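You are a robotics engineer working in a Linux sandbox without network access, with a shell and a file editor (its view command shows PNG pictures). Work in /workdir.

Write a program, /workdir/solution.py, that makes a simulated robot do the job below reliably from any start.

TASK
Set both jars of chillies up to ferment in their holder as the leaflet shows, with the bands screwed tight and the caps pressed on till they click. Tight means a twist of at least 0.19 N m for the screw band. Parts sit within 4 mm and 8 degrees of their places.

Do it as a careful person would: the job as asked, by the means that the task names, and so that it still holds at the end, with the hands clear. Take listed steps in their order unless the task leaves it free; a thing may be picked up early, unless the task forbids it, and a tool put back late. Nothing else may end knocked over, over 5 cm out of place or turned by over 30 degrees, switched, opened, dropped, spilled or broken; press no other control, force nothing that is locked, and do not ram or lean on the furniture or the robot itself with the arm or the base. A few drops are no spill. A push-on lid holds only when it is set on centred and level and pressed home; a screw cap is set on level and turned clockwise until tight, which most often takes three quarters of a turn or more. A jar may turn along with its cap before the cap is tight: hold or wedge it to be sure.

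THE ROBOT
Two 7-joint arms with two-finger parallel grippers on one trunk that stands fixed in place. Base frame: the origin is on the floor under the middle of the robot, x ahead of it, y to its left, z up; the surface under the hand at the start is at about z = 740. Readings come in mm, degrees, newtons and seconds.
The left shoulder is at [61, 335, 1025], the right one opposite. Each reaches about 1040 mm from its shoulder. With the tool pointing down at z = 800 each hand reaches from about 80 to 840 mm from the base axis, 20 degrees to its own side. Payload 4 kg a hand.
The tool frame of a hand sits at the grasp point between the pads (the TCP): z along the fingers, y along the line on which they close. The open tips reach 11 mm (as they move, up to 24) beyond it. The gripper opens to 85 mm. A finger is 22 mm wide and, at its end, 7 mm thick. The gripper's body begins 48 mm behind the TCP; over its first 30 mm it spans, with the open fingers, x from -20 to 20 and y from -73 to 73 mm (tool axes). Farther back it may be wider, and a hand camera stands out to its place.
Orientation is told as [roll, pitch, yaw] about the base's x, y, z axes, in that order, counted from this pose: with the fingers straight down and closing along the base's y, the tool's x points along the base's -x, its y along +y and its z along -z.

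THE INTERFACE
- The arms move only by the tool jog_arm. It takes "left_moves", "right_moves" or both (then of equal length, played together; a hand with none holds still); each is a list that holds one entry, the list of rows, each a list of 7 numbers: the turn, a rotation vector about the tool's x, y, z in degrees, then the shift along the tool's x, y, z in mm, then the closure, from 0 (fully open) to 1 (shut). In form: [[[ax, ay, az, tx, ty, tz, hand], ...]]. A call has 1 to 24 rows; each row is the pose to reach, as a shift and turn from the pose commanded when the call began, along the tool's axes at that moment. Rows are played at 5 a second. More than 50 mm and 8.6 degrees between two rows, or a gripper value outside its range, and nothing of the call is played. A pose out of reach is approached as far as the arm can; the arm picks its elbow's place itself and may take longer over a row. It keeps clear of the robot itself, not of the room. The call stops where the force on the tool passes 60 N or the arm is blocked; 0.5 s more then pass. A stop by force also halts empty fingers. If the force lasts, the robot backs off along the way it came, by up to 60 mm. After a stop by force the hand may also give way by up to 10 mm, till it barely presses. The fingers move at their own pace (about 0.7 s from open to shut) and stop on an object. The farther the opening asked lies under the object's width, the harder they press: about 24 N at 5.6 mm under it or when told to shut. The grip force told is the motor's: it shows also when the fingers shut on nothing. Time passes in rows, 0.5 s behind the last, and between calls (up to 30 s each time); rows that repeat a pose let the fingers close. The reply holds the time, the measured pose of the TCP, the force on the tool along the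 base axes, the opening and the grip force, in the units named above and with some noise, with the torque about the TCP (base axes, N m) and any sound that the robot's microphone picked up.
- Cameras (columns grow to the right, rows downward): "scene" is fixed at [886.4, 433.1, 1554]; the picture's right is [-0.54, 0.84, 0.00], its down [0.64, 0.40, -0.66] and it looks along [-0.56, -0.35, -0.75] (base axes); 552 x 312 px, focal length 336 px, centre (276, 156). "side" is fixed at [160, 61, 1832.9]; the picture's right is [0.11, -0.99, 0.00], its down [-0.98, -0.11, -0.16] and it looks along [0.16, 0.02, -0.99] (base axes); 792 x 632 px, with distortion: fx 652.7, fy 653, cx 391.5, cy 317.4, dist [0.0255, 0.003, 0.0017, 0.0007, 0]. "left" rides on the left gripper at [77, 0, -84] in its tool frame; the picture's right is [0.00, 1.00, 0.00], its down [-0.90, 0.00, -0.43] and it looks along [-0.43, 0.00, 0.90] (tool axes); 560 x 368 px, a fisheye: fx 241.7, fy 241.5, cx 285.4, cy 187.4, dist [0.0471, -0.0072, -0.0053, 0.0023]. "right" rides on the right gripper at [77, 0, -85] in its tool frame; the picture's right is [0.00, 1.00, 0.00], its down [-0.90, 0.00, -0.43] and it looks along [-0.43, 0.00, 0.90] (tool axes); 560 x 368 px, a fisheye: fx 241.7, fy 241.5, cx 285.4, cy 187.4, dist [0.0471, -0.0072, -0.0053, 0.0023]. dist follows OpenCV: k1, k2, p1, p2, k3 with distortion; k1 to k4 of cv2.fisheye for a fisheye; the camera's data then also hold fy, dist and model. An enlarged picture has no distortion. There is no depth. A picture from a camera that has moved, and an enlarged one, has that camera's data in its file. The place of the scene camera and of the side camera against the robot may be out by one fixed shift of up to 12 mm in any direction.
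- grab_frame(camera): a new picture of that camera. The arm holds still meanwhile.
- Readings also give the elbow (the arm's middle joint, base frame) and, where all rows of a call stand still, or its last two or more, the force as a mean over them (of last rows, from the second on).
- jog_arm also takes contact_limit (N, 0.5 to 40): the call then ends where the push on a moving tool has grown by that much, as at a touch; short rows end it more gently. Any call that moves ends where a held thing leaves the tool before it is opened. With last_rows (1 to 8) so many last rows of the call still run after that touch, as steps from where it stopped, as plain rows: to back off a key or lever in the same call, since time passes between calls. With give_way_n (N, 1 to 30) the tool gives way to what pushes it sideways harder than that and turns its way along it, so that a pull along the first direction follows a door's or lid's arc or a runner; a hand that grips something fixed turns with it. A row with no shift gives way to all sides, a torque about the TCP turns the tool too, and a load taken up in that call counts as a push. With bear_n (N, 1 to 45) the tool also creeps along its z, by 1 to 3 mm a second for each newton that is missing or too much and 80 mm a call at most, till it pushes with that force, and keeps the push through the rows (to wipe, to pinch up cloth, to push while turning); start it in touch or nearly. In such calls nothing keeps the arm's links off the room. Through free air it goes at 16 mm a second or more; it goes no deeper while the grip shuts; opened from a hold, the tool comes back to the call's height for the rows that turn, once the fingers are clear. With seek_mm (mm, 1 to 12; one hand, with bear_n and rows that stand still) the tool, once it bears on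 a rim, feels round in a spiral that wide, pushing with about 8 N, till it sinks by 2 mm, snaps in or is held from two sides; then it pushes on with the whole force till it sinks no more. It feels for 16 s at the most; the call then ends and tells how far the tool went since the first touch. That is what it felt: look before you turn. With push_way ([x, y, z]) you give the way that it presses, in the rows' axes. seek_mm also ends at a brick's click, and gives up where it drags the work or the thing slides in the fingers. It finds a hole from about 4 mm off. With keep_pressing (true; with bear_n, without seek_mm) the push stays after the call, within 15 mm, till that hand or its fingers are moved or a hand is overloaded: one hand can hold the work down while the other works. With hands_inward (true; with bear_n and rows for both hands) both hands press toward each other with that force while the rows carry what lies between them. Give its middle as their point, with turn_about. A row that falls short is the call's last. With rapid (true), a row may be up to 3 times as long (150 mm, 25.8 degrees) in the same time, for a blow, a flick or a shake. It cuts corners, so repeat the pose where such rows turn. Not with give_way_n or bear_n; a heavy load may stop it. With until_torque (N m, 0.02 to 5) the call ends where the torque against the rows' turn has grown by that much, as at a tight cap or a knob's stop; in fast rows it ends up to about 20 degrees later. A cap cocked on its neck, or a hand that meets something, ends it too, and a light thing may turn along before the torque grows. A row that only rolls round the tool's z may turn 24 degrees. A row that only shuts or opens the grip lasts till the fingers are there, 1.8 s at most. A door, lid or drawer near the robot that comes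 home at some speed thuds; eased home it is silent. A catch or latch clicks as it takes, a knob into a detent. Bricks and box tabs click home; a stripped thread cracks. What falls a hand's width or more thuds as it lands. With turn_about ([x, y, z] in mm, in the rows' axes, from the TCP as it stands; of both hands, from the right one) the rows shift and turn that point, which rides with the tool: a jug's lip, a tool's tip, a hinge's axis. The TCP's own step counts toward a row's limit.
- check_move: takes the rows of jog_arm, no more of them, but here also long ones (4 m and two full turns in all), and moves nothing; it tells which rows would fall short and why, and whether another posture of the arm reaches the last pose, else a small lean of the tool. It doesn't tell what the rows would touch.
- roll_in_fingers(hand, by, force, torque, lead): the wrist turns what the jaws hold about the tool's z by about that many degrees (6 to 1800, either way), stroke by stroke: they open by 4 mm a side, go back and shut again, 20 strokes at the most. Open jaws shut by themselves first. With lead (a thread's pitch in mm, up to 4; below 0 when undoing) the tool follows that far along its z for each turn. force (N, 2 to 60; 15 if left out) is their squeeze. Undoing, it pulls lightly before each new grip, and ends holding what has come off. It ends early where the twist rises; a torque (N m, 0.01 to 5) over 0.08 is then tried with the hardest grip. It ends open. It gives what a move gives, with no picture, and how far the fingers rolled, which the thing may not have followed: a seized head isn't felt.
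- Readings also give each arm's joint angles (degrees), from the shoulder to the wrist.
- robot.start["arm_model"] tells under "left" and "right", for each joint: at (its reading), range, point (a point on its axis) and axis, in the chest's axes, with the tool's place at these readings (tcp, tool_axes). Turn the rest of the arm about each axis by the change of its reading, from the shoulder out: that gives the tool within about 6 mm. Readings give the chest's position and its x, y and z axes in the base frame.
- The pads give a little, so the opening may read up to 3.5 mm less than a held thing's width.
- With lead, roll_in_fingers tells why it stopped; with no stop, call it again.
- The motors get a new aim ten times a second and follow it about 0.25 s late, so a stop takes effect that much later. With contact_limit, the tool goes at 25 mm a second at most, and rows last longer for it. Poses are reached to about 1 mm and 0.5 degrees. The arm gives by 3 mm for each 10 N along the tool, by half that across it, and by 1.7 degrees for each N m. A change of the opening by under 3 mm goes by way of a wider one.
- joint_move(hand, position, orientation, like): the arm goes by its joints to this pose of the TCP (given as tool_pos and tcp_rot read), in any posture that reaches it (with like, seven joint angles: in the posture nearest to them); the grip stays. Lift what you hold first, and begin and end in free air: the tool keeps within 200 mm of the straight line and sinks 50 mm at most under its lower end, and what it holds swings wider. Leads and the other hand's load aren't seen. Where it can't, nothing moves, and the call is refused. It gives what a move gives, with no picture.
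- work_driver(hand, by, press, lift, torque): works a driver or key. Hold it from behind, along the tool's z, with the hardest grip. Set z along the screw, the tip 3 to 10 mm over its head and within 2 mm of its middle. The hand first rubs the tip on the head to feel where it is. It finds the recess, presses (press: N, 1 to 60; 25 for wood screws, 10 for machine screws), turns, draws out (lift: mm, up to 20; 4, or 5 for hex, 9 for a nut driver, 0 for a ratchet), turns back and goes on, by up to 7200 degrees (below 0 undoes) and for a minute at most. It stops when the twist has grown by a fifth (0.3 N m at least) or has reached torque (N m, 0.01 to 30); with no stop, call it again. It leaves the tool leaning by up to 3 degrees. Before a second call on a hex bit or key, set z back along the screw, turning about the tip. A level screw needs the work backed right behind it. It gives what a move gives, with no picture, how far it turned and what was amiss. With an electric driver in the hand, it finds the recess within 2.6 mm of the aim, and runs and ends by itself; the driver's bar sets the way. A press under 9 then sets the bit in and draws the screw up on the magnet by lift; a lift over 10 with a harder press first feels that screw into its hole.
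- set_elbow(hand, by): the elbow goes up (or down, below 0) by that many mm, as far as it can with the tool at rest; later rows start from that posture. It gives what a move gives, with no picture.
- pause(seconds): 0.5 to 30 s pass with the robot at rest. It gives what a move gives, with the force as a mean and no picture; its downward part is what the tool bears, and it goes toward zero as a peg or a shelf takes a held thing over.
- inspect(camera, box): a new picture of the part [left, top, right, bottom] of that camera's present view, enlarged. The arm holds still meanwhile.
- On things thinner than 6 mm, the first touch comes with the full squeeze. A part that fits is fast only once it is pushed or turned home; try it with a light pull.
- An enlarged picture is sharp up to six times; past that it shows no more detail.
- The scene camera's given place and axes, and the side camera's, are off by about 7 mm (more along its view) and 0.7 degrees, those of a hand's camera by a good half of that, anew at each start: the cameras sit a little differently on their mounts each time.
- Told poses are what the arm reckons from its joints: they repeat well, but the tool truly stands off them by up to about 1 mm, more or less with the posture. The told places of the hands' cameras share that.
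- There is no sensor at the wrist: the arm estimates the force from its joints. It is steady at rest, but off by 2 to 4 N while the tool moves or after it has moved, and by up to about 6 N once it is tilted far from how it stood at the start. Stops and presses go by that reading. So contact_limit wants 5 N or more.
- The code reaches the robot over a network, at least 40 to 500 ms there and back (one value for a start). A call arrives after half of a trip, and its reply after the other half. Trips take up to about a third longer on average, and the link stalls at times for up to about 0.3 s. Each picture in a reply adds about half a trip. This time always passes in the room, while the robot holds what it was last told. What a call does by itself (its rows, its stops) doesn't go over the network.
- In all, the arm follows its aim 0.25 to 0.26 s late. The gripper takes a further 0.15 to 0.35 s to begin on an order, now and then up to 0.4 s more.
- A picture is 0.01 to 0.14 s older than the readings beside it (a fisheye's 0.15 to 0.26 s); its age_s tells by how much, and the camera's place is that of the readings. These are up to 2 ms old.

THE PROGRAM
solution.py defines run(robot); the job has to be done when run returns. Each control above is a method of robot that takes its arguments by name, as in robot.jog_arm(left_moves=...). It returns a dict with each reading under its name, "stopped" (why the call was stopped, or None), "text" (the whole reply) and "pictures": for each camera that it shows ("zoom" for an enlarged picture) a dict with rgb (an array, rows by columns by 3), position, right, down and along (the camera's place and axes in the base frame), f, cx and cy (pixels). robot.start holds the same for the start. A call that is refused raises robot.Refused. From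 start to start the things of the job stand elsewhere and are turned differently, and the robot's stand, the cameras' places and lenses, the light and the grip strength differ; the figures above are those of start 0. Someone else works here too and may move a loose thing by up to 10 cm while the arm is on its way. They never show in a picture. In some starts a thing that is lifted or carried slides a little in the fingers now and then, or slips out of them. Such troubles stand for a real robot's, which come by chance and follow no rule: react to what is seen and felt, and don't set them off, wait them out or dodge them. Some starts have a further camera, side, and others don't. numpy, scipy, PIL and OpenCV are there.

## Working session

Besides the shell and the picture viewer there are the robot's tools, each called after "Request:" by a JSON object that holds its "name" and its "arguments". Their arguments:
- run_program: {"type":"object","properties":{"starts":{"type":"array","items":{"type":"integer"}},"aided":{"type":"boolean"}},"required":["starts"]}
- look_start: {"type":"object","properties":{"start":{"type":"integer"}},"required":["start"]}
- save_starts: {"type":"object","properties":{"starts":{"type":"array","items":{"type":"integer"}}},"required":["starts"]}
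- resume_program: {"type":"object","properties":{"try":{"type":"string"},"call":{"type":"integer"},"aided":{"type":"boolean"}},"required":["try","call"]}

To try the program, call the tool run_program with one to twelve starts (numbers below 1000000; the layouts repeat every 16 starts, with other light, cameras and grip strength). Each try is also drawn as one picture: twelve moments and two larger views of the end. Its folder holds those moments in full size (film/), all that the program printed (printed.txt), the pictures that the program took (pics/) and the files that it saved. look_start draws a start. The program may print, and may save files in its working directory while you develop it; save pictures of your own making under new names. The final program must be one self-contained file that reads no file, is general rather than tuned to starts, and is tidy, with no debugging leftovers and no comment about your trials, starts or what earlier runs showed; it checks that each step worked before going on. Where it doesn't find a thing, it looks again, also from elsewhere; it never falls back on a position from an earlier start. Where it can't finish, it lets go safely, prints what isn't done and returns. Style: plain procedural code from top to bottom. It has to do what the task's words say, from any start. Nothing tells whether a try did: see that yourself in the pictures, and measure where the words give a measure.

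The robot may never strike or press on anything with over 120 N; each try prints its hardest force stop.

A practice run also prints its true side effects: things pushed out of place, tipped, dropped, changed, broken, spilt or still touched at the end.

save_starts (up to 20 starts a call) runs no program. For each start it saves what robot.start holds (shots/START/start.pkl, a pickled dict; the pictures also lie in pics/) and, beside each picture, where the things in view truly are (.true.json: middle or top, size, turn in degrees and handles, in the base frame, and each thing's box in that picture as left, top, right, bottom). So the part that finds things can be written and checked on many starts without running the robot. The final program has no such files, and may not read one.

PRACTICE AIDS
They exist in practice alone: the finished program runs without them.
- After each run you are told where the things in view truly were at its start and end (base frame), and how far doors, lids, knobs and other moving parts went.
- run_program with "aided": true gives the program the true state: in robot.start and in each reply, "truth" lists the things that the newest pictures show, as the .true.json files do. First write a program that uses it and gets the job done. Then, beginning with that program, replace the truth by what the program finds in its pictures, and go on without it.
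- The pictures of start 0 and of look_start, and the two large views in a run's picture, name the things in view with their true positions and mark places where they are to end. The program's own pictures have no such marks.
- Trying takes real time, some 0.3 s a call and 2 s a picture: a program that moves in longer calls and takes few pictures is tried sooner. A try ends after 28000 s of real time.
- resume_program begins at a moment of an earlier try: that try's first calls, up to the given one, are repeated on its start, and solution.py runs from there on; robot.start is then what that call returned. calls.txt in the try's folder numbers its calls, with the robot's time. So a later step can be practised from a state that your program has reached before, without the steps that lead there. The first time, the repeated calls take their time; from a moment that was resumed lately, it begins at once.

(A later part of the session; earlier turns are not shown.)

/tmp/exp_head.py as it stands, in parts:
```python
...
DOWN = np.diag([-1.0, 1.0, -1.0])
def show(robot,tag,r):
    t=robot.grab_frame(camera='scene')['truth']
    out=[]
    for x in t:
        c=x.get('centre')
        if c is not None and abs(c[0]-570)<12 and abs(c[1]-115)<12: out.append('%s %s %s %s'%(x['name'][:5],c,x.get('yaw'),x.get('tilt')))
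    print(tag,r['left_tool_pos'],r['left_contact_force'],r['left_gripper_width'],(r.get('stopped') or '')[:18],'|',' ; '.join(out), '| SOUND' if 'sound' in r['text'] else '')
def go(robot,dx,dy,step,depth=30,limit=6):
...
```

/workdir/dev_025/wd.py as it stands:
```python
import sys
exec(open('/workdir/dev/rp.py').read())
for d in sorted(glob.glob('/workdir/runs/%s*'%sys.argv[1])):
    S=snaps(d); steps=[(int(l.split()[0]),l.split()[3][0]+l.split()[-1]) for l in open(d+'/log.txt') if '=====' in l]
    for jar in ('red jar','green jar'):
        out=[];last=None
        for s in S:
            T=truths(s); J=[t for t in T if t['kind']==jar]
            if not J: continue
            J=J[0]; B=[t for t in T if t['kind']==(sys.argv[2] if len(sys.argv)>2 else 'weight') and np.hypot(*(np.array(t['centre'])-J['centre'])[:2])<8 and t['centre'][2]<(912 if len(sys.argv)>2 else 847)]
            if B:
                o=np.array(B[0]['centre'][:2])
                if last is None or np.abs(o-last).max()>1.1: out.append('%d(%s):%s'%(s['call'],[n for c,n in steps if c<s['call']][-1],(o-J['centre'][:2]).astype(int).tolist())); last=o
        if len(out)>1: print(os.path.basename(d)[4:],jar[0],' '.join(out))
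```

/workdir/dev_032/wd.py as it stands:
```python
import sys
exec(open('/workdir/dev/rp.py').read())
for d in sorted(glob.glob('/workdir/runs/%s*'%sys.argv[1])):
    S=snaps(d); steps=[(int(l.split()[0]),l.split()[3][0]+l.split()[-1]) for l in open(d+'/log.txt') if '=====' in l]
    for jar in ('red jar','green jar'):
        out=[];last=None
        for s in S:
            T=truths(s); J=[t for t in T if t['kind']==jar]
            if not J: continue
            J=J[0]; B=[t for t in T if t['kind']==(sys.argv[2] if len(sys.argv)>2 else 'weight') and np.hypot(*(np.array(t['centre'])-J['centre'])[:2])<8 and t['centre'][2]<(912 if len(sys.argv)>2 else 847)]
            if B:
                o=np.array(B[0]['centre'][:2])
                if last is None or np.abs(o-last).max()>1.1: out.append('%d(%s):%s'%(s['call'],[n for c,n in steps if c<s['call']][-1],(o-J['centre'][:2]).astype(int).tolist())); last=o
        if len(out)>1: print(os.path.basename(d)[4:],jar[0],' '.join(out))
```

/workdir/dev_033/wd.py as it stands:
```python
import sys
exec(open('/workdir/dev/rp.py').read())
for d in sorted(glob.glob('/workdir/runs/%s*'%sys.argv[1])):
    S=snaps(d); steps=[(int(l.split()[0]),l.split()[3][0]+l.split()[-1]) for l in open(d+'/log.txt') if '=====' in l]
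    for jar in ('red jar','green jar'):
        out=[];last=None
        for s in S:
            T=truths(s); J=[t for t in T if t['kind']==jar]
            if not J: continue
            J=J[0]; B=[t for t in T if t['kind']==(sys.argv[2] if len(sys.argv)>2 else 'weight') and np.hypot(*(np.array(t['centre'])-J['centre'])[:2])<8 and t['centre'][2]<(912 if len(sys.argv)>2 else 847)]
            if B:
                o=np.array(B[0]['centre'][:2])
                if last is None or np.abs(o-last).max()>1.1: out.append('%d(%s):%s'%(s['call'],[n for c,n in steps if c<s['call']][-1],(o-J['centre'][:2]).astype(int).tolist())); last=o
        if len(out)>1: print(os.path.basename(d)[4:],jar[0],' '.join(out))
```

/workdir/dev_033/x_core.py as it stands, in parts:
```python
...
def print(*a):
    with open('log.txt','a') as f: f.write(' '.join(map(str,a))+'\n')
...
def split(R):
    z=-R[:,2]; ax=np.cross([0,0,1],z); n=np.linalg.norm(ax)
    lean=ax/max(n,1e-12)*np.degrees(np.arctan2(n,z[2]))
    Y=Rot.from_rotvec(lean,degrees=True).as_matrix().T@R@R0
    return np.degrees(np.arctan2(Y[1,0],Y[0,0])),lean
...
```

Request:
{"name": "resume_program", "arguments": {"try": "033_start187", "call": 258, "aided": true}}

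```text
start 187: the program ran to its end; ended at 502 s after 66 calls; force stops 0; side effects: fj band0 is still touched; picture: runs/039_start187/film.png
truly, at the start (base frame, mm): red chilli jar middle [641.0, 248.0, 800.0], turned -136.0 degrees; pickling weight middle [714.0, 334.0, 753.0], turned -62.0 degrees; grommet lid middle [398.0, 368.0, 762.0], turned -63.0 degrees; airlock cup middle [380.0, 113.0, 783.0], turned 47.0 degrees; airlock bell middle [598.0, 424.0, 768.0], turned 156.0 degrees; green chilli jar middle [594.0, -100.0, 800.0], turned 61.0 degrees; pickling weight middle [595.0, -182.0, 763.0], turned -15.0 degrees; grommet lid middle [466.0, 145.0, 762.0], turned -166.0 degrees; airlock cup middle [393.0, 222.0, 783.0], turned -123.0 degrees; airlock bell middle [337.0, -26.0, 750.0], turned 92.0 degrees; screw band middle [540.0, 270.0, 758.0], turned -170.0 degrees; airlock cap middle [528.0, 398.0, 756.0], turned -128.0 degrees; screw band middle [505.0, -280.0, 758.0], turned -69.0 degrees; airlock cap middle [512.0, -205.0, 756.0], turned 7.0 degrees; jar holder middle [570.0, 60.0, 765.0], turned -90.0 degrees; blue prep board middle [520.0, 60.0, 753.0], turned -90.0 degrees
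truly, at the end (base frame, mm): red chilli jar middle [570.0, 115.0, 812.0], turned 134.0 degrees; pickling weight middle [569.0, 115.0, 845.0], turned -138.0 degrees; grommet lid middle [571.0, 115.0, 868.0], turned -66.0 degrees; airlock cup middle [380.0, 113.0, 783.0], turned 47.0 degrees; airlock bell middle [598.0, 424.0, 768.0], turned 156.0 degrees; green chilli jar middle [570.0, 5.0, 812.0], turned 151.0 degrees; pickling weight middle [571.0, 6.0, 845.0], turned 81.0 degrees; grommet lid middle [571.0, 5.0, 868.0], turned 164.0 degrees; airlock cup middle [393.0, 222.0, 783.0], turned -123.0 degrees; airlock bell middle [337.0, -26.0, 750.0], turned 92.0 degrees; screw band middle [568.0, 116.0, 881.0], turned -164.0 degrees; airlock cap middle [528.0, 398.0, 756.0], turned -128.0 degrees; screw band middle [505.0, -280.0, 758.0], turned -69.0 degrees; airlock cap middle [512.0, -205.0, 756.0], turned 7.0 degrees; jar holder middle [570.0, 60.0, 765.0], turned -90.0 degrees; blue prep board middle [520.0, 60.0, 753.0], turned -90.0 degrees
0] -65.0 0 ; screw [570.0, 114.0, 880.0] -164.0 0 
   low [570.6, 114.5, 880.2] [0.1, 1.3, 1.3] 55.3 stopped in row 6 ( | red c [570.0, 114.0, 812.0] 134.0 0 ; pickl [572.0, 113.0, 845.0] -139.0 0 ; gromm [570.0, 114.0, 868.0] -66.0 0 ; screw [570.0, 114.0, 866.0] -164.0 0 
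over (0, 0, 3, 30) [572.5, 115.1, 895.3] [0.1, 1.1, -0.2] 55.3  | red c [570.0, 115.0, 812.0] 134.0 0 ; pickl [572.0, 113.0, 845.0] -139.0 0 ; gromm [570.0, 114.0, 868.0] -66.0 0 ; screw [572.0, 115.0, 881.0] -164.0 0 
   low [571.6, 116.0, 880.1] [-1.2, 0.2, 1.9] 55.3 stopped in row 7 ( | red c [571.0, 116.0, 812.0] 133.0 0 ; pickl [573.0, 116.0, 845.0] -139.0 0 ; gromm [571.0, 116.0, 868.0] -66.0 0 ; screw [571.0, 116.0, 866.0] -164.0 0 
over (0, 0, 3, 30) [572.6, 114.7, 894.7] [0.2, 1.6, 1.2] 55.3  | red c [571.0, 116.0, 812.0] 133.0 0 ; pickl [573.0, 116.0, 845.0] -139.0 0 ; gromm [571.0, 116.0, 868.0] -66.0 0 ; screw [572.0, 115.0, 881.0] -164.0 0 
   low [572.2, 115.2, 880.1] [-0.7, 1.2, 0.4] 55.3 stopped in row 7 ( | red c [571.0, 115.0, 812.0] 134.0 0 ; pickl [575.0, 115.0, 845.0] -139.0 0 ; gromm [572.0, 115.0, 868.0] -66.0 0 ; screw [571.0, 115.0, 866.0] -164.0 0 
over (0.7, 0, 3, 30) [572.7, 115.3, 894.3] [0.8, 2.4, -0.4] 55.3  | red c [570.0, 115.0, 812.0] 134.0 0 ; pickl [572.0, 115.0, 845.0] -139.0 0 ; gromm [569.0, 116.0, 868.0] -65.0 0 ; screw [572.0, 115.0, 880.0] -164.0 0 
   low [573.9, 115.6, 886.8] [0.6, 2.1, -0.4] 55.3 stopped in row 5 ( | red c [570.0, 115.0, 812.0] 134.0 0 ; pickl [572.0, 115.0, 845.0] -139.0 0 ; gromm [569.0, 116.0, 868.0] -65.0 0 ; screw [573.0, 116.0, 873.0] -164.0 1 
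over (-3.5, 0, 3, 30) [569.2, 115.4, 894.4] [0.3, 1.4, -0.7] 55.3  | red c [570.0, 115.0, 812.0] 134.0 0 ; pickl [572.0, 115.0, 845.0] -139.0 0 ; gromm [569.0, 116.0, 868.0] -65.0 0 ; screw [568.0, 115.0, 880.0] -164.0 1 
   low [570.1, 115.6, 880.2] [0.1, 1.5, 0.9] 55.3 stopped in row 6 ( | red c [569.0, 116.0, 812.0] 134.0 0 ; pickl [569.0, 116.0, 845.0] -139.0 0 ; gromm [570.0, 116.0, 868.0] -66.0 0 ; screw [569.0, 116.0, 866.0] -164.0 0 
over (-3.5, 0, 3, 30) [569.6, 114.8, 895.1] [0.0, 1.8, -0.8] 55.3  | red c [570.0, 116.0, 812.0] 134.0 0 ; pickl [572.0, 116.0, 845.0] -139.0 0 ; gromm [570.0, 116.0, 868.0] -66.0 0 ; screw [569.0, 115.0, 881.0] -164.0 1 
   low [570.1, 115.8, 880.1] [0.5, 1.8, 1.1] 55.3 stopped in row 7 ( | red c [569.0, 116.0, 812.0] 134.0 0 ; pickl [568.0, 116.0, 845.0] -139.0 0 ; gromm [569.0, 116.0, 868.0] -66.0 0 ; screw [569.0, 116.0, 866.0] -164.0 0
```

```bash
cd /workdir && cat runs/039_start187/printed.txt | sed -e 's/stopped in row/r/; s/\.0\([],]\)/\1/g' | cut -c1-220 | head -12
```

```text
over (-1.5, 0, 3, 30) [570.7, 115.2, 894.2] [0.4, 0.8, -0.4] 55.9  | red c [571, 115, 812] 134.0 0 ; pickl [571, 115, 845] -139.0 0 ; gromm [571, 115, 868] -64.0 0 ; screw [570, 115, 880] -169.0 1 
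   low [571.4, 115.7, 880.1] [-1.2, 2.3, 4.7] 55.9  | red c [570, 116, 812] 134.0 0 ; pickl [571, 116, 845] -139.0 0 ; gromm [570, 116, 868] -64.0 0 ; screw [571, 116, 866] -169.0 0 
over (-1.5, 0, 3, 30) [571, 115, 894.2] [0.3, 1.7, 0.1] 55.9  | red c [570, 115, 812] 134.0 0 ; pickl [570, 116, 845] -139.0 0 ; gromm [569, 115, 868] -64.0 0 ; screw [570, 115, 880] -169.0 0 
   low [571.3, 115.9, 880] [-0.4, 1.7, 2.6] 55.6 r 6 ( | red c [570, 116, 812] 134.0 0 ; pickl [571, 116, 845] -139.0 0 ; gromm [570, 116, 868] -64.0 0 ; screw [570, 116, 866] -168.0 0 
over (-3, 0, 3, 30) [569.4, 115.3, 893.8] [0.3, 1.7, 0.2] 55.6  | red c [570, 116, 812] 134.0 0 ; pickl [570, 116, 845] -139.0 0 ; gromm [570, 116, 868] -64.0 0 ; screw [568, 115, 880] -168.0 0 
   low [570.2, 115.9, 880.1] [-0.9, 1.9, 1.2] 55.6 r 6 ( | red c [569, 116, 812] 134.0 0 ; pickl [570, 116, 845] -139.0 0 ; gromm [569, 116, 868] -63.0 0 ; screw [569, 116, 866] -167.0 0 
over (-3, 0, 3, 30) [570.1, 115.8, 894.3] [-0.2, 0.9, -0.8] 55.6  | red c [570, 116, 812] 134.0 0 ; pickl [570, 116, 845] -139.0 0 ; gromm [570, 116, 868] -63.0 0 ; screw [569, 116, 880] -167.0 0 
   low [570.4, 115.1, 880] [-1.1, 1.6, 0.5] 55.3 r 6 ( | red c [570, 115, 812] 134.0 0 ; pickl [570, 115, 845] -139.0 0 ; gromm [569, 115, 868] -64.0 0 ; screw [570, 115, 866] -164.0 0 
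over (-1.5, 1.5, 3, 30) [571.2, 116.9, 894.9] [-0.8, -0.2, -0.4] 55.3  | red c [570, 116, 812] 134.0 0 ; pickl [572, 116, 845] -139.0 0 ; gromm [571, 116, 868] -64.0 0 ; screw [570, 117, 881] -164.0 0 
   low [571.2, 116, 879.8] [0.2, 0.6, 1.6] 55.3 r 7 ( | red c [570, 116, 812] 134.0 0 ; pickl [573, 117, 845] -139.0 0 ; gromm [570, 116, 868] -65.0 0 ; screw [570, 116, 866] -164.0 0 
over (-1.5, -1.5, 3, 30) [571.4, 113.8, 894.2] [0.6, 0.9, -0.4] 55.3  | red c [570, 115, 812] 134.0 0 ; pickl [572, 116, 845] -139.0 0 ; gromm [570, 115, 868] -65.0 0 ; screw [570, 114, 880] -164.0 0 
   low [570.6, 114.5, 880.2] [0.1, 1.3, 1.3] 55.3 r 6 ( | red c [570, 114, 812] 134.0 0 ; pickl [572, 113, 845] -139.0 0 ; gromm [570, 114, 868] -66.0 0 ; screw [570, 114, 866] -164.0 0 
```

```bash
cd /workdir && cat >> /tmp/exp_head.py <<'E'
def drops(robot,trials):
    F=Rotation.from_euler('xyz',robot.start['left_tcp_rot'],degrees=True).as_matrix()@DOWN
    home=np.array(robot.start['left_tool_pos']); now=home.copy()
    def to(p,step,hold=0,c=1,**o):
        nonlocal now
        n=max(int(np.ceil(np.linalg.norm(p-now)/step)),1)
        rows=[[0,0,0,*((p-now)*(i+1)/n@F).tolist(),c] for i in range(n)]
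        r=robot.jog_arm(left_moves=[rows+rows[-1:]*hold],**o)
        now=np.array(r['left_tool_pos']); return r
    for dx,dy,step,above in trials:
        r=to(home+[dx,dy,-12],10,2); r=to(home+[dx,dy,-12],10,2); show(robot,'over %s'%((dx,dy,step,above),),r)
        r=to(home+[dx,dy,-26.5+above],step,contact_limit=6); show(robot,'   low',r)
        r=to(now,5,1,c=1-70/85); show(robot,'  open',r)
        r=to(np.r_[571.3,115.4,880.1],5,1,c=1-70/85); r=to(now,5,1)
        r=to(now*[1,1,0]+[0,0,home[2]-12],5,contact_limit=8)
E
cp /tmp/exp_head.py solution.py; printf 'def run(robot):\n    drops(robot,[(0,0,3,3.5),(-3.5,0,3,3.5),(-1.5,1.5,3,3.5),(-1.5,-1.5,3,3.5),(0,0,3,2),(-3.5,0,3,2),(0,0,3,5),(-3.5,0,3,5)])\n' >> solution.py
```

```text
(no output)
```

Request:
{"name": "resume_program", "arguments": {"try": "033_start187", "call": 258, "aided": true}}

```text
start 187: the program ran to its end; ended at 517 s after 80 calls; force stops 0; side effects: fj band0 is still touched; picture: runs/040_start187/film.png
truly, at the start (base frame, mm): red chilli jar middle [641.0, 248.0, 800.0], turned -136.0 degrees; pickling weight middle [714.0, 334.0, 753.0], turned -62.0 degrees; grommet lid middle [398.0, 368.0, 762.0], turned -63.0 degrees; airlock cup middle [380.0, 113.0, 783.0], turned 47.0 degrees; airlock bell middle [598.0, 424.0, 768.0], turned 156.0 degrees; green chilli jar middle [594.0, -100.0, 800.0], turned 61.0 degrees; pickling weight middle [595.0, -182.0, 763.0], turned -15.0 degrees; grommet lid middle [466.0, 145.0, 762.0], turned -166.0 degrees; airlock cup middle [393.0, 222.0, 783.0], turned -123.0 degrees; airlock bell middle [337.0, -26.0, 750.0], turned 92.0 degrees; screw band middle [540.0, 270.0, 758.0], turned -170.0 degrees; airlock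 cap middle [528.0, 398.0, 756.0], turned -128.0 degrees; screw band middle [505.0, -280.0, 758.0], turned -69.0 degrees; airlock cap middle [512.0, -205.0, 756.0], turned 7.0 degrees; jar holder middle [570.0, 60.0, 765.0], turned -90.0 degrees; blue prep board middle [520.0, 60.0, 753.0], turned -90.0 degrees
truly, at the end (base frame, mm): red chilli jar middle [571.0, 115.0, 812.0], turned 135.0 degrees; pickling weight middle [571.0, 115.0, 845.0], turned -138.0 degrees; grommet lid middle [570.0, 116.0, 868.0], turned -66.0 degrees; airlock cup middle [380.0, 113.0, 783.0], turned 47.0 degrees; airlock bell middle [598.0, 424.0, 768.0], turned 156.0 degrees; green chilli jar middle [570.0, 5.0, 812.0], turned 151.0 degrees; pickling weight middle [571.0, 6.0, 845.0], turned 81.0 degrees; grommet lid middle [571.0, 5.0, 868.0], turned 164.0 degrees; airlock cup middle [393.0, 222.0, 783.0], turned -123.0 degrees; airlock bell middle [337.0, -26.0, 750.0], turned 92.0 degrees; screw band middle [571.0, 116.0, 880.0], turned -163.0 degrees; airlock cap middle [528.0, 398.0, 756.0], turned -128.0 degrees; screw band middle [505.0, -280.0, 758.0], turned -69.0 degrees; airlock cap middle [512.0, -205.0, 756.0], turned 7.0 degrees; jar holder middle [570.0, 60.0, 765.0], turned -90.0 degrees; blue prep board middle [520.0, 60.0, 753.0], turned -90.0 degrees
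 1.1, -0.1] 55.3  | red c [570.0, 115.0, 812.0] 134.0 0 ; pickl [571.0, 115.0, 845.0] -138.0 0 ; gromm [570.0, 116.0, 868.0] -66.0 0 ; screw [571.0, 116.0, 880.0] -164.0 0 
   low [572.5, 115.9, 882.0] [0.3, 1.6, 1.0] 55.3  | red c [571.0, 116.0, 812.0] 134.0 0 ; pickl [571.0, 115.0, 845.0] -138.0 0 ; gromm [570.0, 116.0, 868.0] -66.0 0 ; screw [571.0, 116.0, 868.0] -164.0 0 
  open [572.6, 115.8, 882.3] [0.4, 1.7, 1.0] 70.4  | red c [571.0, 116.0, 812.0] 134.0 0 ; pickl [571.0, 115.0, 845.0] -138.0 0 ; gromm [570.0, 116.0, 868.0] -66.0 0 ; screw [571.0, 116.0, 866.0] -165.0 0 
over (-3.5, 0, 3, 2) [568.8, 115.3, 893.8] [1.5, 1.8, 0.3] 55.3  | red c [571.0, 116.0, 812.0] 134.0 0 ; pickl [571.0, 115.0, 845.0] -138.0 0 ; gromm [570.0, 116.0, 868.0] -66.0 0 ; screw [568.0, 115.0, 880.0] -165.0 0 
   low [570.2, 115.5, 886.8] [1.2, 0.7, 0.8] 55.3 stopped in row 4 ( | red c [571.0, 116.0, 812.0] 134.0 0 ; pickl [571.0, 115.0, 845.0] -138.0 0 ; gromm [571.0, 116.0, 868.0] -66.0 0 ; screw [569.0, 115.0, 873.0] -165.0 0 
  open [569.7, 116.0, 886.9] [1.0, 0.8, 0.2] 70.4  | red c [571.0, 116.0, 812.0] 134.0 0 ; pickl [571.0, 115.0, 845.0] -138.0 0 ; gromm [570.0, 116.0, 868.0] -66.0 0 ; screw [571.0, 116.0, 866.0] -166.0 0 
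over (0, 0, 3, 5) [572.5, 115.4, 894.8] [-0.3, 1.3, 0.0] 55.3  | red c [571.0, 116.0, 812.0] 134.0 0 ; pickl [571.0, 115.0, 845.0] -138.0 0 ; gromm [570.0, 116.0, 868.0] -66.0 0 ; screw [572.0, 115.0, 881.0] -166.0 0 
   low [572.9, 115.9, 887.0] [-0.3, 1.4, 4.8] 55.3  | red c [571.0, 116.0, 812.0] 134.0 0 ; pickl [571.0, 115.0, 845.0] -138.0 0 ; gromm [570.0, 116.0, 868.0] -66.0 0 ; screw [573.0, 116.0, 873.0] -166.0 0 
  open [572.6, 115.7, 884.5] [0.2, 1.2, 0.1] 70.4  | red c [571.0, 116.0, 812.0] 134.0 0 ; pickl [571.0, 115.0, 845.0] -138.0 0 ; gromm [570.0, 116.0, 868.0] -65.0 0 ; screw [571.0, 116.0, 866.0] -163.0 0 
over (-3.5, 0, 3, 5) [568.9, 115.5, 894.1] [0.5, 1.1, -0.4] 55.6  | red c [571.0, 115.0, 812.0] 134.0 0 ; pickl [571.0, 115.0, 845.0] -138.0 0 ; gromm [571.0, 116.0, 868.0] -65.0 0 ; screw [568.0, 116.0, 880.0] -163.0 0 
   low [569.4, 115.5, 886.8] [0.2, 1.7, 3.4] 55.3  | red c [571.0, 115.0, 812.0] 134.0 0 ; pickl [571.0, 115.0, 845.0] -138.0 0 ; gromm [571.0, 116.0, 868.0] -66.0 0 ; screw [568.0, 116.0, 872.0] -164.0 1 
  open [568.8, 115.1, 884.9] [1.1, 2.6, -0.4] 70.7  | red c [571.0, 115.0, 812.0] 134.0 0 ; pickl [571.0, 115.0, 845.0] -138.0 0 ; gromm [571.0, 116.0, 868.0] -66.0 0 ; screw [571.0, 115.0, 866.0] -163.0 0
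```

```bash
cd /workdir && cat runs/040_start187/printed.txt | sed -e 's/stopped in row/r/; s/\.0\([], ]\)/\1/g' | cut -c1-220 | head -13
```

```text
over (0, 0, 3, 3.5) [572.4, 116, 894.4] [0.2, 0.8, -0.5] 55.9  | red c [571, 115, 812] 134 0 ; pickl [571, 115, 845] -139 0 ; gromm [571, 115, 868] -64 0 ; screw [572, 116, 880] -169 1 
   low [572.1, 115.1, 883.5] [0.6, 1.4, -0.8] 55.9  | red c [571, 115, 812] 134 0 ; pickl [571, 115, 845] -139 0 ; gromm [571, 115, 868] -64 0 ; screw [571, 115, 870] -169 1 
  open [572.1, 115, 883.8] [0.4, 1.4, -0.8] 70  | red c [571, 115, 812] 134 0 ; pickl [571, 115, 845] -139 0 ; gromm [571, 115, 868] -64 0 ; screw [571, 115, 866] -168 0 
over (-3.5, 0, 3, 3.5) [569.3, 115.9, 894.6] [-0.6, 1.2, 0.1] 55.6  | red c [570, 115, 812] 134 0 ; pickl [571, 115, 845] -138 0 ; gromm [570, 116, 868] -64 0 ; screw [568, 116, 881] -168 0 
   low [569.1, 114.8, 885] [-0.4, 1.1, 4.3] 55.3  | red c [570, 115, 812] 134 0 ; pickl [571, 115, 845] -138 0 ; gromm [571, 115, 868] -63 0 ; screw [568, 115, 871] -166 6 
  open [569.2, 114.7, 883.8] [0.7, 2.2, 0.2] 70.7  | red c [570, 115, 812] 134 0 ; pickl [571, 115, 845] -138 0 ; gromm [571, 115, 868] -63 0 ; screw [568, 115, 870] -166 9 
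over (-1.5, 1.5, 3, 3.5) [571.7, 116.7, 894.9] [0.4, 1, -1.5] 55.6  | red c [570, 115, 812] 134 0 ; pickl [571, 115, 845] -138 0 ; gromm [570, 116, 868] -63 0 ; screw [569, 117, 884] -167 10 
   low [570.8, 117, 884] [0, -0.2, 1.7] 55.6  | red c [570, 115, 812] 134 0 ; pickl [571, 115, 845] -138 0 ; gromm [570, 116, 868] -63 0 ; screw [568, 117, 873] -167 10 
  open [570.7, 117.1, 883] [-0.5, 0.3, 0.5] 70.7  | red c [570, 115, 812] 134 0 ; pickl [571, 115, 845] -138 0 ; gromm [570, 116, 868] -63 0 ; screw [568, 118, 869] -165 12 
over (-1.5, -1.5, 3, 3.5) [571.8, 113.7, 894.6] [0, 1.1, -0.2] 55.9  | red c [570, 115, 812] 134 0 ; pickl [571, 115, 845] -138 0 ; gromm [570, 115, 868] -64 0 ; screw [569, 114, 883] -164 12 
   low [570.4, 114.6, 884.3] [0.2, 1.8, 1.3] 55.9  | red c [570, 115, 812] 134 0 ; pickl [571, 115, 845] -138 0 ; gromm [570, 115, 868] -65 0 ; screw [568, 114, 873] -164 11 
  open [570.2, 114.2, 884.5] [-0.3, 0.9, 0.8] 70.4  | red c [570, 115, 812] 134 0 ; pickl [571, 115, 845] -138 0 ; gromm [570, 116, 868] -66 0 ; screw [570, 115, 866] -164 0 
over (0, 0, 3, 2) [572.8, 115.7, 894.2] [0.1, 1.1, -0.1] 55.3  | red c [570, 115, 812] 134 0 ; pickl [571, 115, 845] -138 0 ; gromm [570, 116, 868] -66 0 ; screw [571, 116, 880] -164 0 
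```

```bash
cd /workdir && cp /tmp/exp_head.py solution.py; printf 'def run(robot):\n    drops(robot,[(0,0,3,2),(-3,0,3,2),(-1.5,1.5,3,2),(-1.5,-1.3,3,2),(0,0,3,1.3),(-3,0,3,1.3),(-1.5,1.5,3,1.3),(-1.5,-1.3,3,1.3),(0,0,3,.7),(-3,0,3,.7),(-1.5,1.5,3,.7),(-1.5,-1.3,3,.7)])\n' >> solution.py; sed -i "s/    print(tag,/    open('out.txt','a').write(' '.join(map(str,[tag,r['left_tool_pos'],r['left_contact_force'][2],(r.get('stopped') or '')[:4],*out])).replace('.0','')+'\\\\n'); (tag,/" solution.py; sed -n 10,11p solution.py
```

```text
    open('out.txt','a').write(' '.join(map(str,[tag,r['left_tool_pos'],r['left_contact_force'][2],(r.get('stopped') or '')[:4],*out])).replace('.0','')+'\n'); (tag,r['left_tool_pos'],r['left_contact_force'],r['left_gripper_width'],(r.get('stopped') or '')[:18],'|',' ; '.join(out), '| SOUND' if 'sound' in r['text'] else '')
def go(robot,dx,dy,step,depth=30,limit=6):
```

Request:
{"name": "resume_program", "arguments": {"try": "033_start187", "call": 258, "aided": true}}

```text
start 187: the program ran to its end; ended at 570 s after 120 calls; force stops 0; side effects: fj band0 is still touched; picture: runs/041_start187/film.png
truly, at the start (base frame, mm): red chilli jar middle [641.0, 248.0, 800.0], turned -136.0 degrees; pickling weight middle [714.0, 334.0, 753.0], turned -62.0 degrees; grommet lid middle [398.0, 368.0, 762.0], turned -63.0 degrees; airlock cup middle [380.0, 113.0, 783.0], turned 47.0 degrees; airlock bell middle [598.0, 424.0, 768.0], turned 156.0 degrees; green chilli jar middle [594.0, -100.0, 800.0], turned 61.0 degrees; pickling weight middle [595.0, -182.0, 763.0], turned -15.0 degrees; grommet lid middle [466.0, 145.0, 762.0], turned -166.0 degrees; airlock cup middle [393.0, 222.0, 783.0], turned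 -123.0 degrees; airlock bell middle [337.0, -26.0, 750.0], turned 92.0 degrees; screw band middle [540.0, 270.0, 758.0], turned -170.0 degrees; airlock cap middle [528.0, 398.0, 756.0], turned -128.0 degrees; screw band middle [505.0, -280.0, 758.0], turned -69.0 degrees; airlock cap middle [512.0, -205.0, 756.0], turned 7.0 degrees; jar holder middle [570.0, 60.0, 765.0], turned -90.0 degrees; blue prep board middle [520.0, 60.0, 753.0], turned -90.0 degrees
truly, at the end (base frame, mm): red chilli jar middle [570.0, 114.0, 812.0], turned 134.0 degrees; pickling weight middle [573.0, 112.0, 845.0], turned -139.0 degrees; grommet lid middle [569.0, 114.0, 868.0], turned -68.0 degrees; airlock cup middle [380.0, 113.0, 783.0], turned 47.0 degrees; airlock bell middle [598.0, 424.0, 768.0], turned 156.0 degrees; green chilli jar middle [570.0, 5.0, 812.0], turned 151.0 degrees; pickling weight middle [571.0, 6.0, 845.0], turned 81.0 degrees; grommet lid middle [571.0, 5.0, 868.0], turned 164.0 degrees; airlock cup middle [393.0, 222.0, 783.0], turned -123.0 degrees; airlock bell middle [337.0, -26.0, 750.0], turned 92.0 degrees; screw band middle [571.0, 116.0, 881.0], turned -165.0 degrees; airlock cap middle [528.0, 398.0, 756.0], turned -128.0 degrees; screw band middle [505.0, -280.0, 758.0], turned -69.0 degrees; airlock cap middle [512.0, -205.0, 756.0], turned 7.0 degrees; jar holder middle [570.0, 60.0, 765.0], turned -90.0 degrees; blue prep board middle [520.0, 60.0, 753.0], turned -90.0 degrees
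```

```bash
cd /workdir && cat $(find runs/041_start187 -name out.txt) | sed -e 's/gromm [^s]*//' | cut -c1-170
```

```text
over (0, 0, 3, 2) [572.3, 116, 894.4] -0.5  red c [571, 115, 812] 134 0 pickl [571, 115, 845] -139 0 screw [572, 116, 880] -169 1
   low [572, 115.2, 882] -0.6  red c [571, 115, 812] 133 0 pickl [571, 115, 845] -139 0 screw [571, 115, 868] -169 1
  open [571.9, 115, 881.9] -0.3  red c [571, 115, 812] 133 0 pickl [571, 115, 845] -139 0 screw [571, 115, 866] -168 0
over (-3, 0, 3, 2) [569.7, 115.9, 894.5] 0.3  red c [570, 115, 812] 133 0 pickl [571, 115, 845] -139 0 screw [568, 116, 880] -168 0
   low [569.4, 114.6, 883.6] 4.9  red c [570, 115, 812] 133 0 pickl [571, 115, 845] -139 0 screw [568, 115, 869] -166 8
  open [569.2, 115.2, 881.1] 0.2  red c [570, 115, 812] 133 0 pickl [570, 115, 845] -139 0 screw [570, 115, 866] -166 0
over (-1.5, 1.5, 3, 2) [571.1, 117.2, 894.9] -1.5  red c [570, 115, 812] 134 0 pickl [570, 115, 845] -139 0 screw [570, 117, 880] -166 0
   low [570.8, 116.3, 882.3] 0.2  red c [570, 116, 812] 133 0 pickl [569, 119, 845] -139 0 screw [570, 116, 867] -166 0
  open [570.7, 116.7, 882] 0.3  red c [570, 115, 812] 134 0 pickl [569, 119, 845] -139 0 screw [570, 115, 866] -167 0
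over (-1.5, -1.3, 3, 2) [570.6, 114.6, 894.7] -0.6  red c [570, 115, 812] 134 0 pickl [569, 119, 845] -139 0 screw [569, 114, 880] -167 0
   low [571.6, 114.1, 887.1] 1.1 stop red c [570, 115, 812] 134 0 pickl [569, 119, 845] -139 0 screw [570, 114, 873] -166 0
  open [571.6, 114.1, 887.1] 0.7  red c [570, 115, 812] 134 0 pickl [569, 119, 845] -139 0 screw [570, 115, 866] -165 0
over (0, 0, 3, 1.3) [573.4, 115.1, 894.8] -0.5  red c [569, 116, 812] 134 0 pickl [568, 119, 845] -139 0 screw [572, 115, 881] -165 0
   low [572.3, 115.3, 886.6] 1.2 stop red c [569, 116, 812] 134 0 pickl [568, 119, 845] -139 0 screw [571, 115, 873] -165 0
  open [572.3, 115.3, 886.6] 0.5  red c [569, 116, 812] 134 0 pickl [568, 119, 845] -139 0 screw [569, 116, 866] -164 0
over (-3, 0, 3, 1.3) [569.9, 115, 894.5] -1.1  red c [569, 115, 812] 134 0 pickl [568, 119, 845] -139 0 screw [568, 115, 880] -164 0
   low [569.8, 115.6, 886.8] -1.2 stop red c [569, 115, 812] 132 0 pickl [567, 118, 845] -140 0 screw [568, 115, 872] -164 2
  open [570, 115.5, 887.1] -0.5  red c [569, 115, 812] 133 0 pickl [566, 118, 845] -140 0 screw [569, 115, 866] -166 0
over (-1.5, 1.5, 3, 1.3) [570.9, 117.2, 894.9] 0.1  red c [569, 115, 812] 133 0 pickl [567, 118, 845] -140 0 screw [569, 117, 881] -166 0
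   low [571, 117.3, 881.7] -0.4  red c [570, 116, 812] 133 0 pickl [568, 119, 845] -138 0 screw [569, 117, 869] -166 0
  open [570.7, 117.4, 882.4] -0.1  red c [570, 116, 812] 134 0 pickl [569, 119, 845] -138 0 screw [571, 116, 866] -170 0
over (-1.5, -1.3, 3, 1.3) [571.3, 114, 894] -0.1  red c [570, 115, 812] 134 0 pickl [569, 118, 845] -138 0 screw [570, 114, 881] -171 0
   low [571.4, 114.3, 881.1] 0.5  red c [570, 115, 812] 134 0 pickl [569, 118, 845] -138 0 screw [570, 114, 868] -171 0
  open [571.4, 114, 881.3] 0  red c [570, 115, 812] 134 0 pickl [569, 117, 845] -137 0 screw [570, 115, 866] -171 0
over (0, 0, 3, 0.7) [573.1, 115.1, 894.7] -1.1  red c [570, 115, 812] 134 0 pickl [568, 119, 845] -138 0 screw [572, 115, 881] -171 0
   low [572.7, 115.2, 883.6] -0.2 stop red c [570, 115, 812] 134 0 pickl [568, 119, 845] -138 0 screw [572, 115, 870] -169 9
  open [572.7, 115.1, 883.5] -1  red c [570, 115, 812] 134 0 pickl [568, 119, 845] -138 0 screw [572, 115, 869] -169 9
over (-3, 0, 3, 0.7) [569.5, 115.5, 894.9] -1.9  red c [570, 115, 812] 134 0 pickl [568, 119, 845] -138 0 screw [570, 116, 884] -167 10
   low [569.4, 115.4, 880.7] 0.2  red c [570, 115, 812] 134 0 pickl [568, 119, 845] -138 0 screw [570, 115, 870] -167 10
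  open [569.4, 115.3, 881] -0.1  red c [570, 115, 812] 134 0 pickl [568, 119, 845] -138 0 screw [570, 115, 866] -167 0
over (-1.5, 1.5, 3, 0.7) [571.1, 117, 894.3] 0.1  red c [571, 115, 812] 134 0 pickl [569, 119, 845] -138 0 screw [570, 117, 881] -167 0
   low [571.3, 116.6, 886.7] 0.2 stop red c [571, 115, 812] 134 0 pickl [569, 119, 845] -138 0 screw [570, 117, 873] -167 1
  open [571.1, 116.6, 886.7] -0.3  red c [571, 115, 812] 134 0 pickl [569, 119, 845] -138 0 screw [571, 115, 866] -165 0
over (-1.5, -1.3, 3, 0.7) [570.9, 114.3, 895.1] -1  red c [569, 115, 812] 134 0 pickl [567, 118, 845] -138 0 screw [571, 114, 881] -165 0
   low [570.9, 114.4, 880.2] 0.5  red c [570, 114, 812] 134 0 pickl [575, 113, 845] -138 0 screw [571, 114, 866] -165 0
  open [571, 114.1, 880.3] 0.1  red c [570, 115, 812] 134 0 pickl [574, 114, 845] -138 0 screw [570, 115, 866] -165 0
```

```bash
cd /workdir && cp /tmp/keep_solution.py solution.py; ls -d runs/*/snaps.pkl | cut -c6-8 | uniq -c; for r in 016 022 024 029 030 031; do python3 dev/wd.py $r 2>/dev/null | cut -c1-230; done | head -60; cat dev/z_debug.py | head -80
```

```text
      4 013
     12 014
      8 015
     12 016
      1 017
      1 018
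      1 019
      1 020
      1 021
     12 022
      1 023
      8 024
      3 027
      4 029
      4 030
      3 031
     12 032
start112 r 129(rweight):[-1, -1] 264(gband):[-1, 1]
start113 g 191(gweight):[0, 1] 349(gcup):[0, 0]
start114 r 146(rweight):[1, 0] 223(rband):[0, -1] 244(rband):[-1, -1] 264(gband):[-1, 0]
start115 r 193(rweight):[-1, 1] 324(rband):[3, 1] 343(gband):[3, 0]
start116 r 129(rweight):[1, 0] 244(rband):[0, 0] 264(gband):[0, 0]
start116 g 149(gweight):[-1, -1] 301(gband):[-2, 1]
start118 g 145(gweight):[-1, 0] 295(gband):[0, 1] 315(gcup):[0, 1]
start122 r 137(rweight):[1, 0] 277(rband):[-1, -2] 297(gband):[-2, -1]
start122 g 156(gweight):[-1, 0] 334(gband):[0, 1] 353(gcup):[1, 1]
start123 g 154(gweight):[-1, 0] 304(gband):[-1, 1] 323(gcup):[0, 1]
start124 r 283(rweight):[0, -1] 484(gband):[0, 1]
start124 g 375(gweight):[1, 1] 500(gband):[0, 1] 521(gband):[1, 0]
start127 g 155(gweight):[1, 0] 292(gband):[-1, 0]
start128 r 132(rweight):[-1, -1] 263(gband):[-1, 0]
start130 g 151(gweight):[0, 0] 277(gband):[0, 1]
start131 r 162(rweight):[0, 0] 244(rband):[1, -1]
start133 g 153(gweight):[0, 0] 293(gcup):[0, -1]
start137 g 151(gweight):[0, -1] 273(gband):[0, 0] 308(gcup):[0, -1]
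start138 r 145(rweight):[-1, 0] 257(rband):[-1, -1]
start140 r 142(rweight):[0, -1] 235(rband):[-1, -1] 286(rband):[0, 2] 338(rband):[0, -1] 383(gband):[1, 1]
start141 r 129(rweight):[1, 2] 229(rband):[0, 0] 244(rband):[0, 1]
start113 r 143(rweight):[0, 0] 237(rband):[1, 0]
start113 g 164(gweight):[-2, -2] 288(gband):[-2, -2]
start129 r 132(rweight):[-1, 0] 249(gband):[-1, 0]
start129 g 153(gweight):[0, 0] 300(gcup):[-1, 0]
start140 g 169(gweight):[-1, 0] 337(gcup):[-1, 0]
start142 g 167(gweight):[0, 2] 296(gband):[1, 3]
start143 r 144(rweight):[0, 0] 261(gband):[-1, 1]
start143 g 165(gweight):[-1, -1] 312(gcup):[-1, -1]
start144 r 140(rweight):[1, 0] 223(rband):[2, 0] 257(gband):[1, -1]
start148 r 156(rweight):[1, 0] 254(rband):[2, 1]
start144 r 188(rweight):[-4, 2] 197(rweight):[-1, 0]
start144 g 220(gweight):[-2, 2] 229(gweight):[0, 1]
start167 r 195(rweight):[0, -1] 482(rlid):[1, 3]
start167 g 226(gweight):[0, 7] 257(gweight):[0, 4] 279(gweight):[1, 2]
start167 r 219(rweight):[1, 2] 228(rweight):[2, -1]
start154 g 246(gweight):[0, -1] 255(gweight):[-2, 0]


# ======== development wrappers
import pickle as _pk, time as _tm, json as _js, builtins as _bi, traceback as _tb
np.set_printoptions(precision=1, suppress=True, linewidth=220)
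_D = dict(calls=0, t=0, truth=[], npic=0, world=None, arms=None)
def _log(*a):
    with open('log.txt', 'a') as f: f.write('%4d %6.1f ' % (_D['calls'], _D['t']) + ' '.join(map(str, a)) + '\n')
def print(*a):
    _log('PRINT', *a); _bi.print('[%d]' % _D['calls'], *a)
class _Rob:
    def __init__(s, r): s.r = r; s.start = r.start; s.Refused = r.Refused
    def __getattr__(s, n):
        def f(**k):
            _D['calls'] += 1
            try: r = getattr(s.r, n)(**k)
            except s.r.Refused as e: _log('REFUSED', n, e); raise
            _D['t'] = r.get('time', _D['t']) or _D['t']; _D['last'] = r
            if r.get('truth'): T = r['truth']; _D['truth'] = T['things'] if isinstance(T, dict) else T
            if n == 'inspect': _D['npic'] += 1
            if n == 'check_move' and 'every row is in reach' not in r['text']: _log('  CHECK', r['text'][:330].replace('\n', ' | '))
            return r
        return f
def _kind(n): return n[:-11] + ' jar' if n.endswith('jar') else n.split()[-1]
def _desc(p):
    s = '%s %s tilt %.1f score %.2f' % (p['kind'], p['pos'], tilt(p), p.get('score', -1))
    T = [t for t in _D['truth'] if _kind(t['name']) == p['kind']]
    if T:
        t = min(T, key=lambda t: np.linalg.norm(middle(p) - t['centre'])); s += ' | err %s tilt %s yaw %s' % (middle(p) - t['centre'], t.get('tilt'), t.get('yaw'))
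    return s
def _wrap(name, after=None, before=None):
    f = globals()[name]
    def g(*a, **k):
        if before: before(*a, **k)
        t0 = _tm.process_time(); r = f(*a, **k)
        if after: after(r, _tm.process_time() - t0, *a, **k)
        return r
    globals()[name] = g
def _mv(r, dt, arm, *w, **k):
    s = arm['side']; h = [l for l in r['text'].split('\n') if 'heard' in l or 'seek' in l or 'short' in l]
    _log('   mv', s[0], arm['pose'][:6], 'e', (arm['pose'] - w[-1])[:3] if w else '', 'F', r[s + '_contact_force'], 'Tz', r[s + '_wrist_torque'][2], 'w', arm['width'],
         {a: b for a, b in k.items() if a not in ('step', 'hold', 'swing', 'push_way')} or '', (r['stopped'] or '')[:70], h or '')
    with open('joints.txt', 'a') as f: f.write('%d %s %s %s %s %s\n' % (_D['calls'], s, np.round(arm['pose'][:6]).astype(int).tolist(), np.round(r[s + '_joint angles']).astype(int).tolist(), np.round(r[s + '_elbow']).astype(int).tolist(), _tb.extract_stack()[-3].name))
_wrap('move', _mv)
def _snap(r, dt, arm, *a):
    r['n'] = _D['npic']
    with open('snaps.pkl', 'ab') as f: _pk.dump(dict(n=_D['npic'], call=_D['calls'], arm={k: v for k, v in arm.items() if k not in ('robot', 'camera')}, args=a, truth=_D['truth'], by=_tb.extract_stack()[-3].name,
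                                                     world=_D['world'] and {k: v for k, v in _D['world'].items() if k != 'fixtures'}), f)
_wrap('snapshot', _snap)
_wrap('seek_holder', lambda r, dt, *a: _log('  SEEK', r, 'cpu %.1f' % dt))
_wrap('fit_holder', lambda r, dt, *a, **k: (a[2] < 24 or k) and _log('  holder', np.round(r[0], 2).tolist(), np.round(r[1], 2).tolist(), 'q %.2f cpu %.1f' % (r[2], dt)))
_wrap('red_side', lambda r, dt, *a: _log('  labels %.2f' % r))
def _lr(r, dt, arm, world, point, half):
    _log('  loose', len(world['loose']), 'of', sum(still_loose(world).values()), 'cpu %.1f' % dt)
def _setw(arm, world, *a): _D['world'] = world
_wrap('look_round', _lr, _setw)
_wrap('measure', lambda r, dt, arm, world, g: _log('  MEAS %s %.2f tilt %.0f ->' % (g['kind'], g['score'], tilt(g)), 'e %.2f c %.2f' % (r[1]['edges'], r[1]['colours']), _desc(r[1])))
def _gb(world, dt, arms):
    for p in world['loose']: _log('     ', _desc(p))
    _log('     leaflet', world['leaflet'])
    if _ONLY_SURVEY: raise SystemExit
_wrap('get_bearings', _gb)
_wrap('spot_by_pocket', lambda r, dt, arm, world, stack: _log('  SPOT', r - pocket(world, stack), 'cpu %.1f' % dt))
_wrap('draw_to_middle', None, lambda arm, w, m: _log('  CENTRE', m['pos'] - w['pos']))
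_wrap('plan_grasp', lambda r, dt, arm, world, part: _log('  grasp', r and (r[0], r[1]), 'cpu %.1f' % dt))
_wrap('look_closely', lambda r, dt, *a: _log('  CLOSE', _desc(r[1]), 'cpu %.1f' % dt))
_wrap('closed_end', lambda r, dt, *a: _log('  closed end', r))
_wrap('measure_held', lambda r, dt, arm: _log('  HELD', _desc(carried(arm)), 'tool', arm['held']['pos'], np.degrees(arm['held']['axis'][:2])), lambda arm: _log('  prior', arm['held']['pos'], np.degrees(arm['held']['axis'][:2])))
_wrap('sight_target', lambda r, dt, arm, world, stack: _log('  TARGET', r, 'pocket', pocket(world, stack)[:2]))
_wrap('lower', lambda r, dt, arm, level: _log('  LOWER above %.1f' % (carried(arm)['pos'][2] - level), 'foot', carried(arm)['pos'] - [0, 0, 762]))
_wrap('look_at_placed', lambda r, dt, arm, world, part: _log('  PLACED', _desc(r), 'shift', r['pos'] - part['pos']))
def _yaws(arm, band):
    if _D['truth'] and _SPY:
        _real_snapshot(arm, middle(band), 70); _log('  YAWS', [(_kind(t['name']), t['yaw']) for t in _D['truth'] if np.hypot(*(t['centre'] - band['pos'])[:2]) < 10 and _kind(t['name']) in ('band', 'red jar', 'green jar')])
_real_snapshot = snapshot
def _rl(r, dt, arm, by, **k):
    if 'bear_n' in k and _D['truth'] and _SPY:
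        p = arm['pose'][:3] - 20 * UP
        _real_snapshot(arm, p, 90); y = {_kind(t['name'])[-3:]: t['yaw'] for t in _D['truth'] if np.hypot(*(t['centre'] - p)[:2]) < 20}
        _log('  ROLL', k['bear_n'], y.get('jar'), y.get('and'), 'rel', (y.get('and', 0) - y.get('jar', 0)) % 360, 'Tz', r[arm['side'] + '_wrist_torque'][2], r['stopped'] or '')
```

```bash
cd /workdir && for d in runs/032_* runs/026_* ; do awk '/=====/{b=($NF=="band")} b&&/TARGET/{t=1} b&&t&&/mv/&&/contact_limit/{printf "[%s] ", ($0~/stopped/)?"stop":"free"} b&&t&&/LOWER/{printf "%s %s | ", $(NF-1), $NF} b&&t&&/bear_n/{printf "PRESS "} b&&t&&/PLACED/{printf "%s\n", substr($0, index($0,"tilt")); t=0}' $d/log.txt | sed "s|^|$(basename $d | cut -c10-) |"; done | cut -c1-150
```

```text
173 [stop] 215.7 96.5] | tilt 0.7 score 0.97 shift [ 0.4 -0.3 -0.1]
173 [stop] 105.4 96.4] | tilt 0.6 score 0.97 shift [-0.5  0.6  0.2]
174 [stop] 165. 96.7] | tilt 0.5 score 0.99 shift [ 0.2 -0.1  0.2]
174 [stop] 55.2 96.9] | tilt 0.4 score 0.96 shift [-0.1  0.1  0.4]
175 [stop] 166.3 96.7] | tilt 0.7 score 0.94 shift [ 0.2 -0.6  0.3]
175 [stop] 97. ] | tilt 0.6 score 0.95 shift [-0.4  0.4  0.2]
176 [stop] 114.3 96.5] | tilt 0.2 score 0.99 shift [-0.3  0.2 -0.2]
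176 [stop] 4.1 96.4] | tilt 0.7 score 0.97 shift [0.5 0.1 0.3]
177 [stop] 65.2 96.3] | tilt 0.3 score 0.98 shift [-0.3  0.7  0.2]
177 [stop] -46.1 97.2] | tilt 0.4 score 0.97 shift [-0.8  0.5 -0. ]
178 [stop] 114.9 96.9] | tilt 0.1 score 0.98 shift [-0.5 -0.7  0.4]
178 [stop] 97. ] | tilt 0.4 score 0.96 shift [-0.3  0.2  0.2]
179 [stop] 215.5 96.7] | tilt 0.4 score 0.96 shift [-0.2 -0.6  0.2]
179 [stop] 105.5 96.5] | tilt 0.4 score 0.98 shift [ 0.3 -0.5  0.1]
180 [stop] 113.8 96.9] | tilt 0.5 score 0.97 shift [-0.7  0.   0.4]
180 [stop] 4.1 96.5] | tilt 0.3 score 0.98 shift [0.5 0.1 0.1]
181 [stop] 215.7 97.2] | tilt 0.5 score 1.00 shift [-0.2  0.3  0.3]
181 [stop] 104.9 96.9] | tilt 0.5 score 0.97 shift [-0.1 -0.3  0.1]
182 [stop] 114.3 96.6] | tilt 0.6 score 0.96 shift [ 0.  -0.3  0.7]
182 [stop] 4.2 96.9] | tilt 0.5 score 0.98 shift [-0.5 -0.3  0.4]
183 [stop] 14.1 96.7] | tilt 0.5 score 0.96 shift [-0.  -0.   0.3]
183 [stop] -95.7 96.4] | tilt 0.8 score 0.99 shift [ 0.2 -0.5  0.2]
184 [stop] 64. 96.5] | tilt 0.7 score 0.98 shift [-0.2 -0.7  0.2]
184 [stop] -45.3 96.8] | tilt 0.4 score 0.96 shift [-0.6 -0.1  0.5]awk: fatal: cannot open file `runs/026_start161/log.txt' for reading: No such file or directory
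awk: fatal: cannot open file `runs/026_start162/log.txt' for reading: No such file or directory
awk: fatal: cannot open file `runs/026_start163/log.txt' for reading: No such file or directory
awk: fatal: cannot open file `runs/026_start164/log.txt' for reading: No such file or directory
awk: fatal: cannot open file `runs/026_start165/log.txt' for reading: No such file or directory
awk: fatal: cannot open file `runs/026_start166/log.txt' for reading: No such file or directory
awk: fatal: cannot open file `runs/026_start167/log.txt' for reading: No such file or directory
awk: fatal: cannot open file `runs/026_start168/log.txt' for reading: No such file or directory
awk: fatal: cannot open file `runs/026_start169/log.txt' for reading: No such file or directory
awk: fatal: cannot open file `runs/026_start170/log.txt' for reading: No such file or directory
awk: fatal: cannot open file `runs/026_start171/log.txt' for reading: No such file or directory
awk: fatal: cannot open file `runs/026_start172/log.txt' for reading: No such file or directory
```

```bash
cd /workdir && python3 - <<'E'
import re,glob
for d in sorted(glob.glob('runs/022_*'))+sorted(glob.glob('runs/024_*')):
    L=open(d+'/log.txt').read().split('\n'); band=False; out=[]
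    for i,l in enumerate(L):
        if '=====' in l: band=l.split()[-1]=='band'
        if band and 'HELD' in l and 'err' in l: out.append(re.search(r'err (\[.*?\])',l).group(1))
        if band and 'LOWER' in l: out.append('foot '+l.split()[-1].strip(']').replace(']',''))
    print(d[-3:],' '.join(out))
E
```

```text
128 [ 0.3 -0.9  0.7] foot 97.2 [0.8 0.5 0.1] foot 96.7
129 
130 [0.7 0.5 0.4] foot 96.9 [0.  0.8 0.5] foot 96.2
131 [-1.1 -0.6  0.8] foot 96.8 [-1.2 -0.4  1.2] foot 97.2
133 [-0.6 -1.2  0.8] foot 96.5 [-0.6 -1.2  0.8] foot 96.5
135 [-0.1  1.7  0.2] foot 96.8 [0.5 0.2 1.1] foot 96.2
136 [-0.4 -0.3  1.2] foot 
137 [1.3 0.7 0.9] foot 96.9 [-0.3  1.1  1.1] foot 
138 [ 0.4 -0.4  0.2] foot 92.8 [0.7 0.5 1. ] foot 96.8
139 [0.8 0.  1.1] foot 97.2 [ 0.1 -0.7  1. ] foot 96.8
140 [-0.3  0.6  0.5] foot 97.3 [1.3 1.1 0.6] foot 96.4
141 [ 0.9 -1.3  0.6] foot 96.7 [ 0.5 -1.   0.7] foot 
113 [0.3 0.8 0.5] foot 96.7 [-0.9 -0.1  0.5] foot 96.9
129 [ 1.5 -0.4  0.4] foot 96.7 [0.3 0.9 0.7] foot 97.8
136 [1.3 0.6 0.9] foot 96.4 [ 0.4 -0.2  1.2] foot 97.3
140 [-0.3  0.7  0.6] foot 96.7 [0.9 0.8 0.1] foot 96.4
142 [-0.1  0.6  1. ] foot 96.7 [-0.3 -0.9  0.6] foot 96.6
143 [ 1.4 -0.1  1.1] foot 96.8 [ 0.7 -0.1  0.6] foot 96.5
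144 [0.4 0.5 0.4] foot 96.9 [-0.2 -0.8  1.2] foot 96.5
148 [1.  0.3 0.4] foot 96.5 [0.5 0.4 0.6] foot 96.5
```

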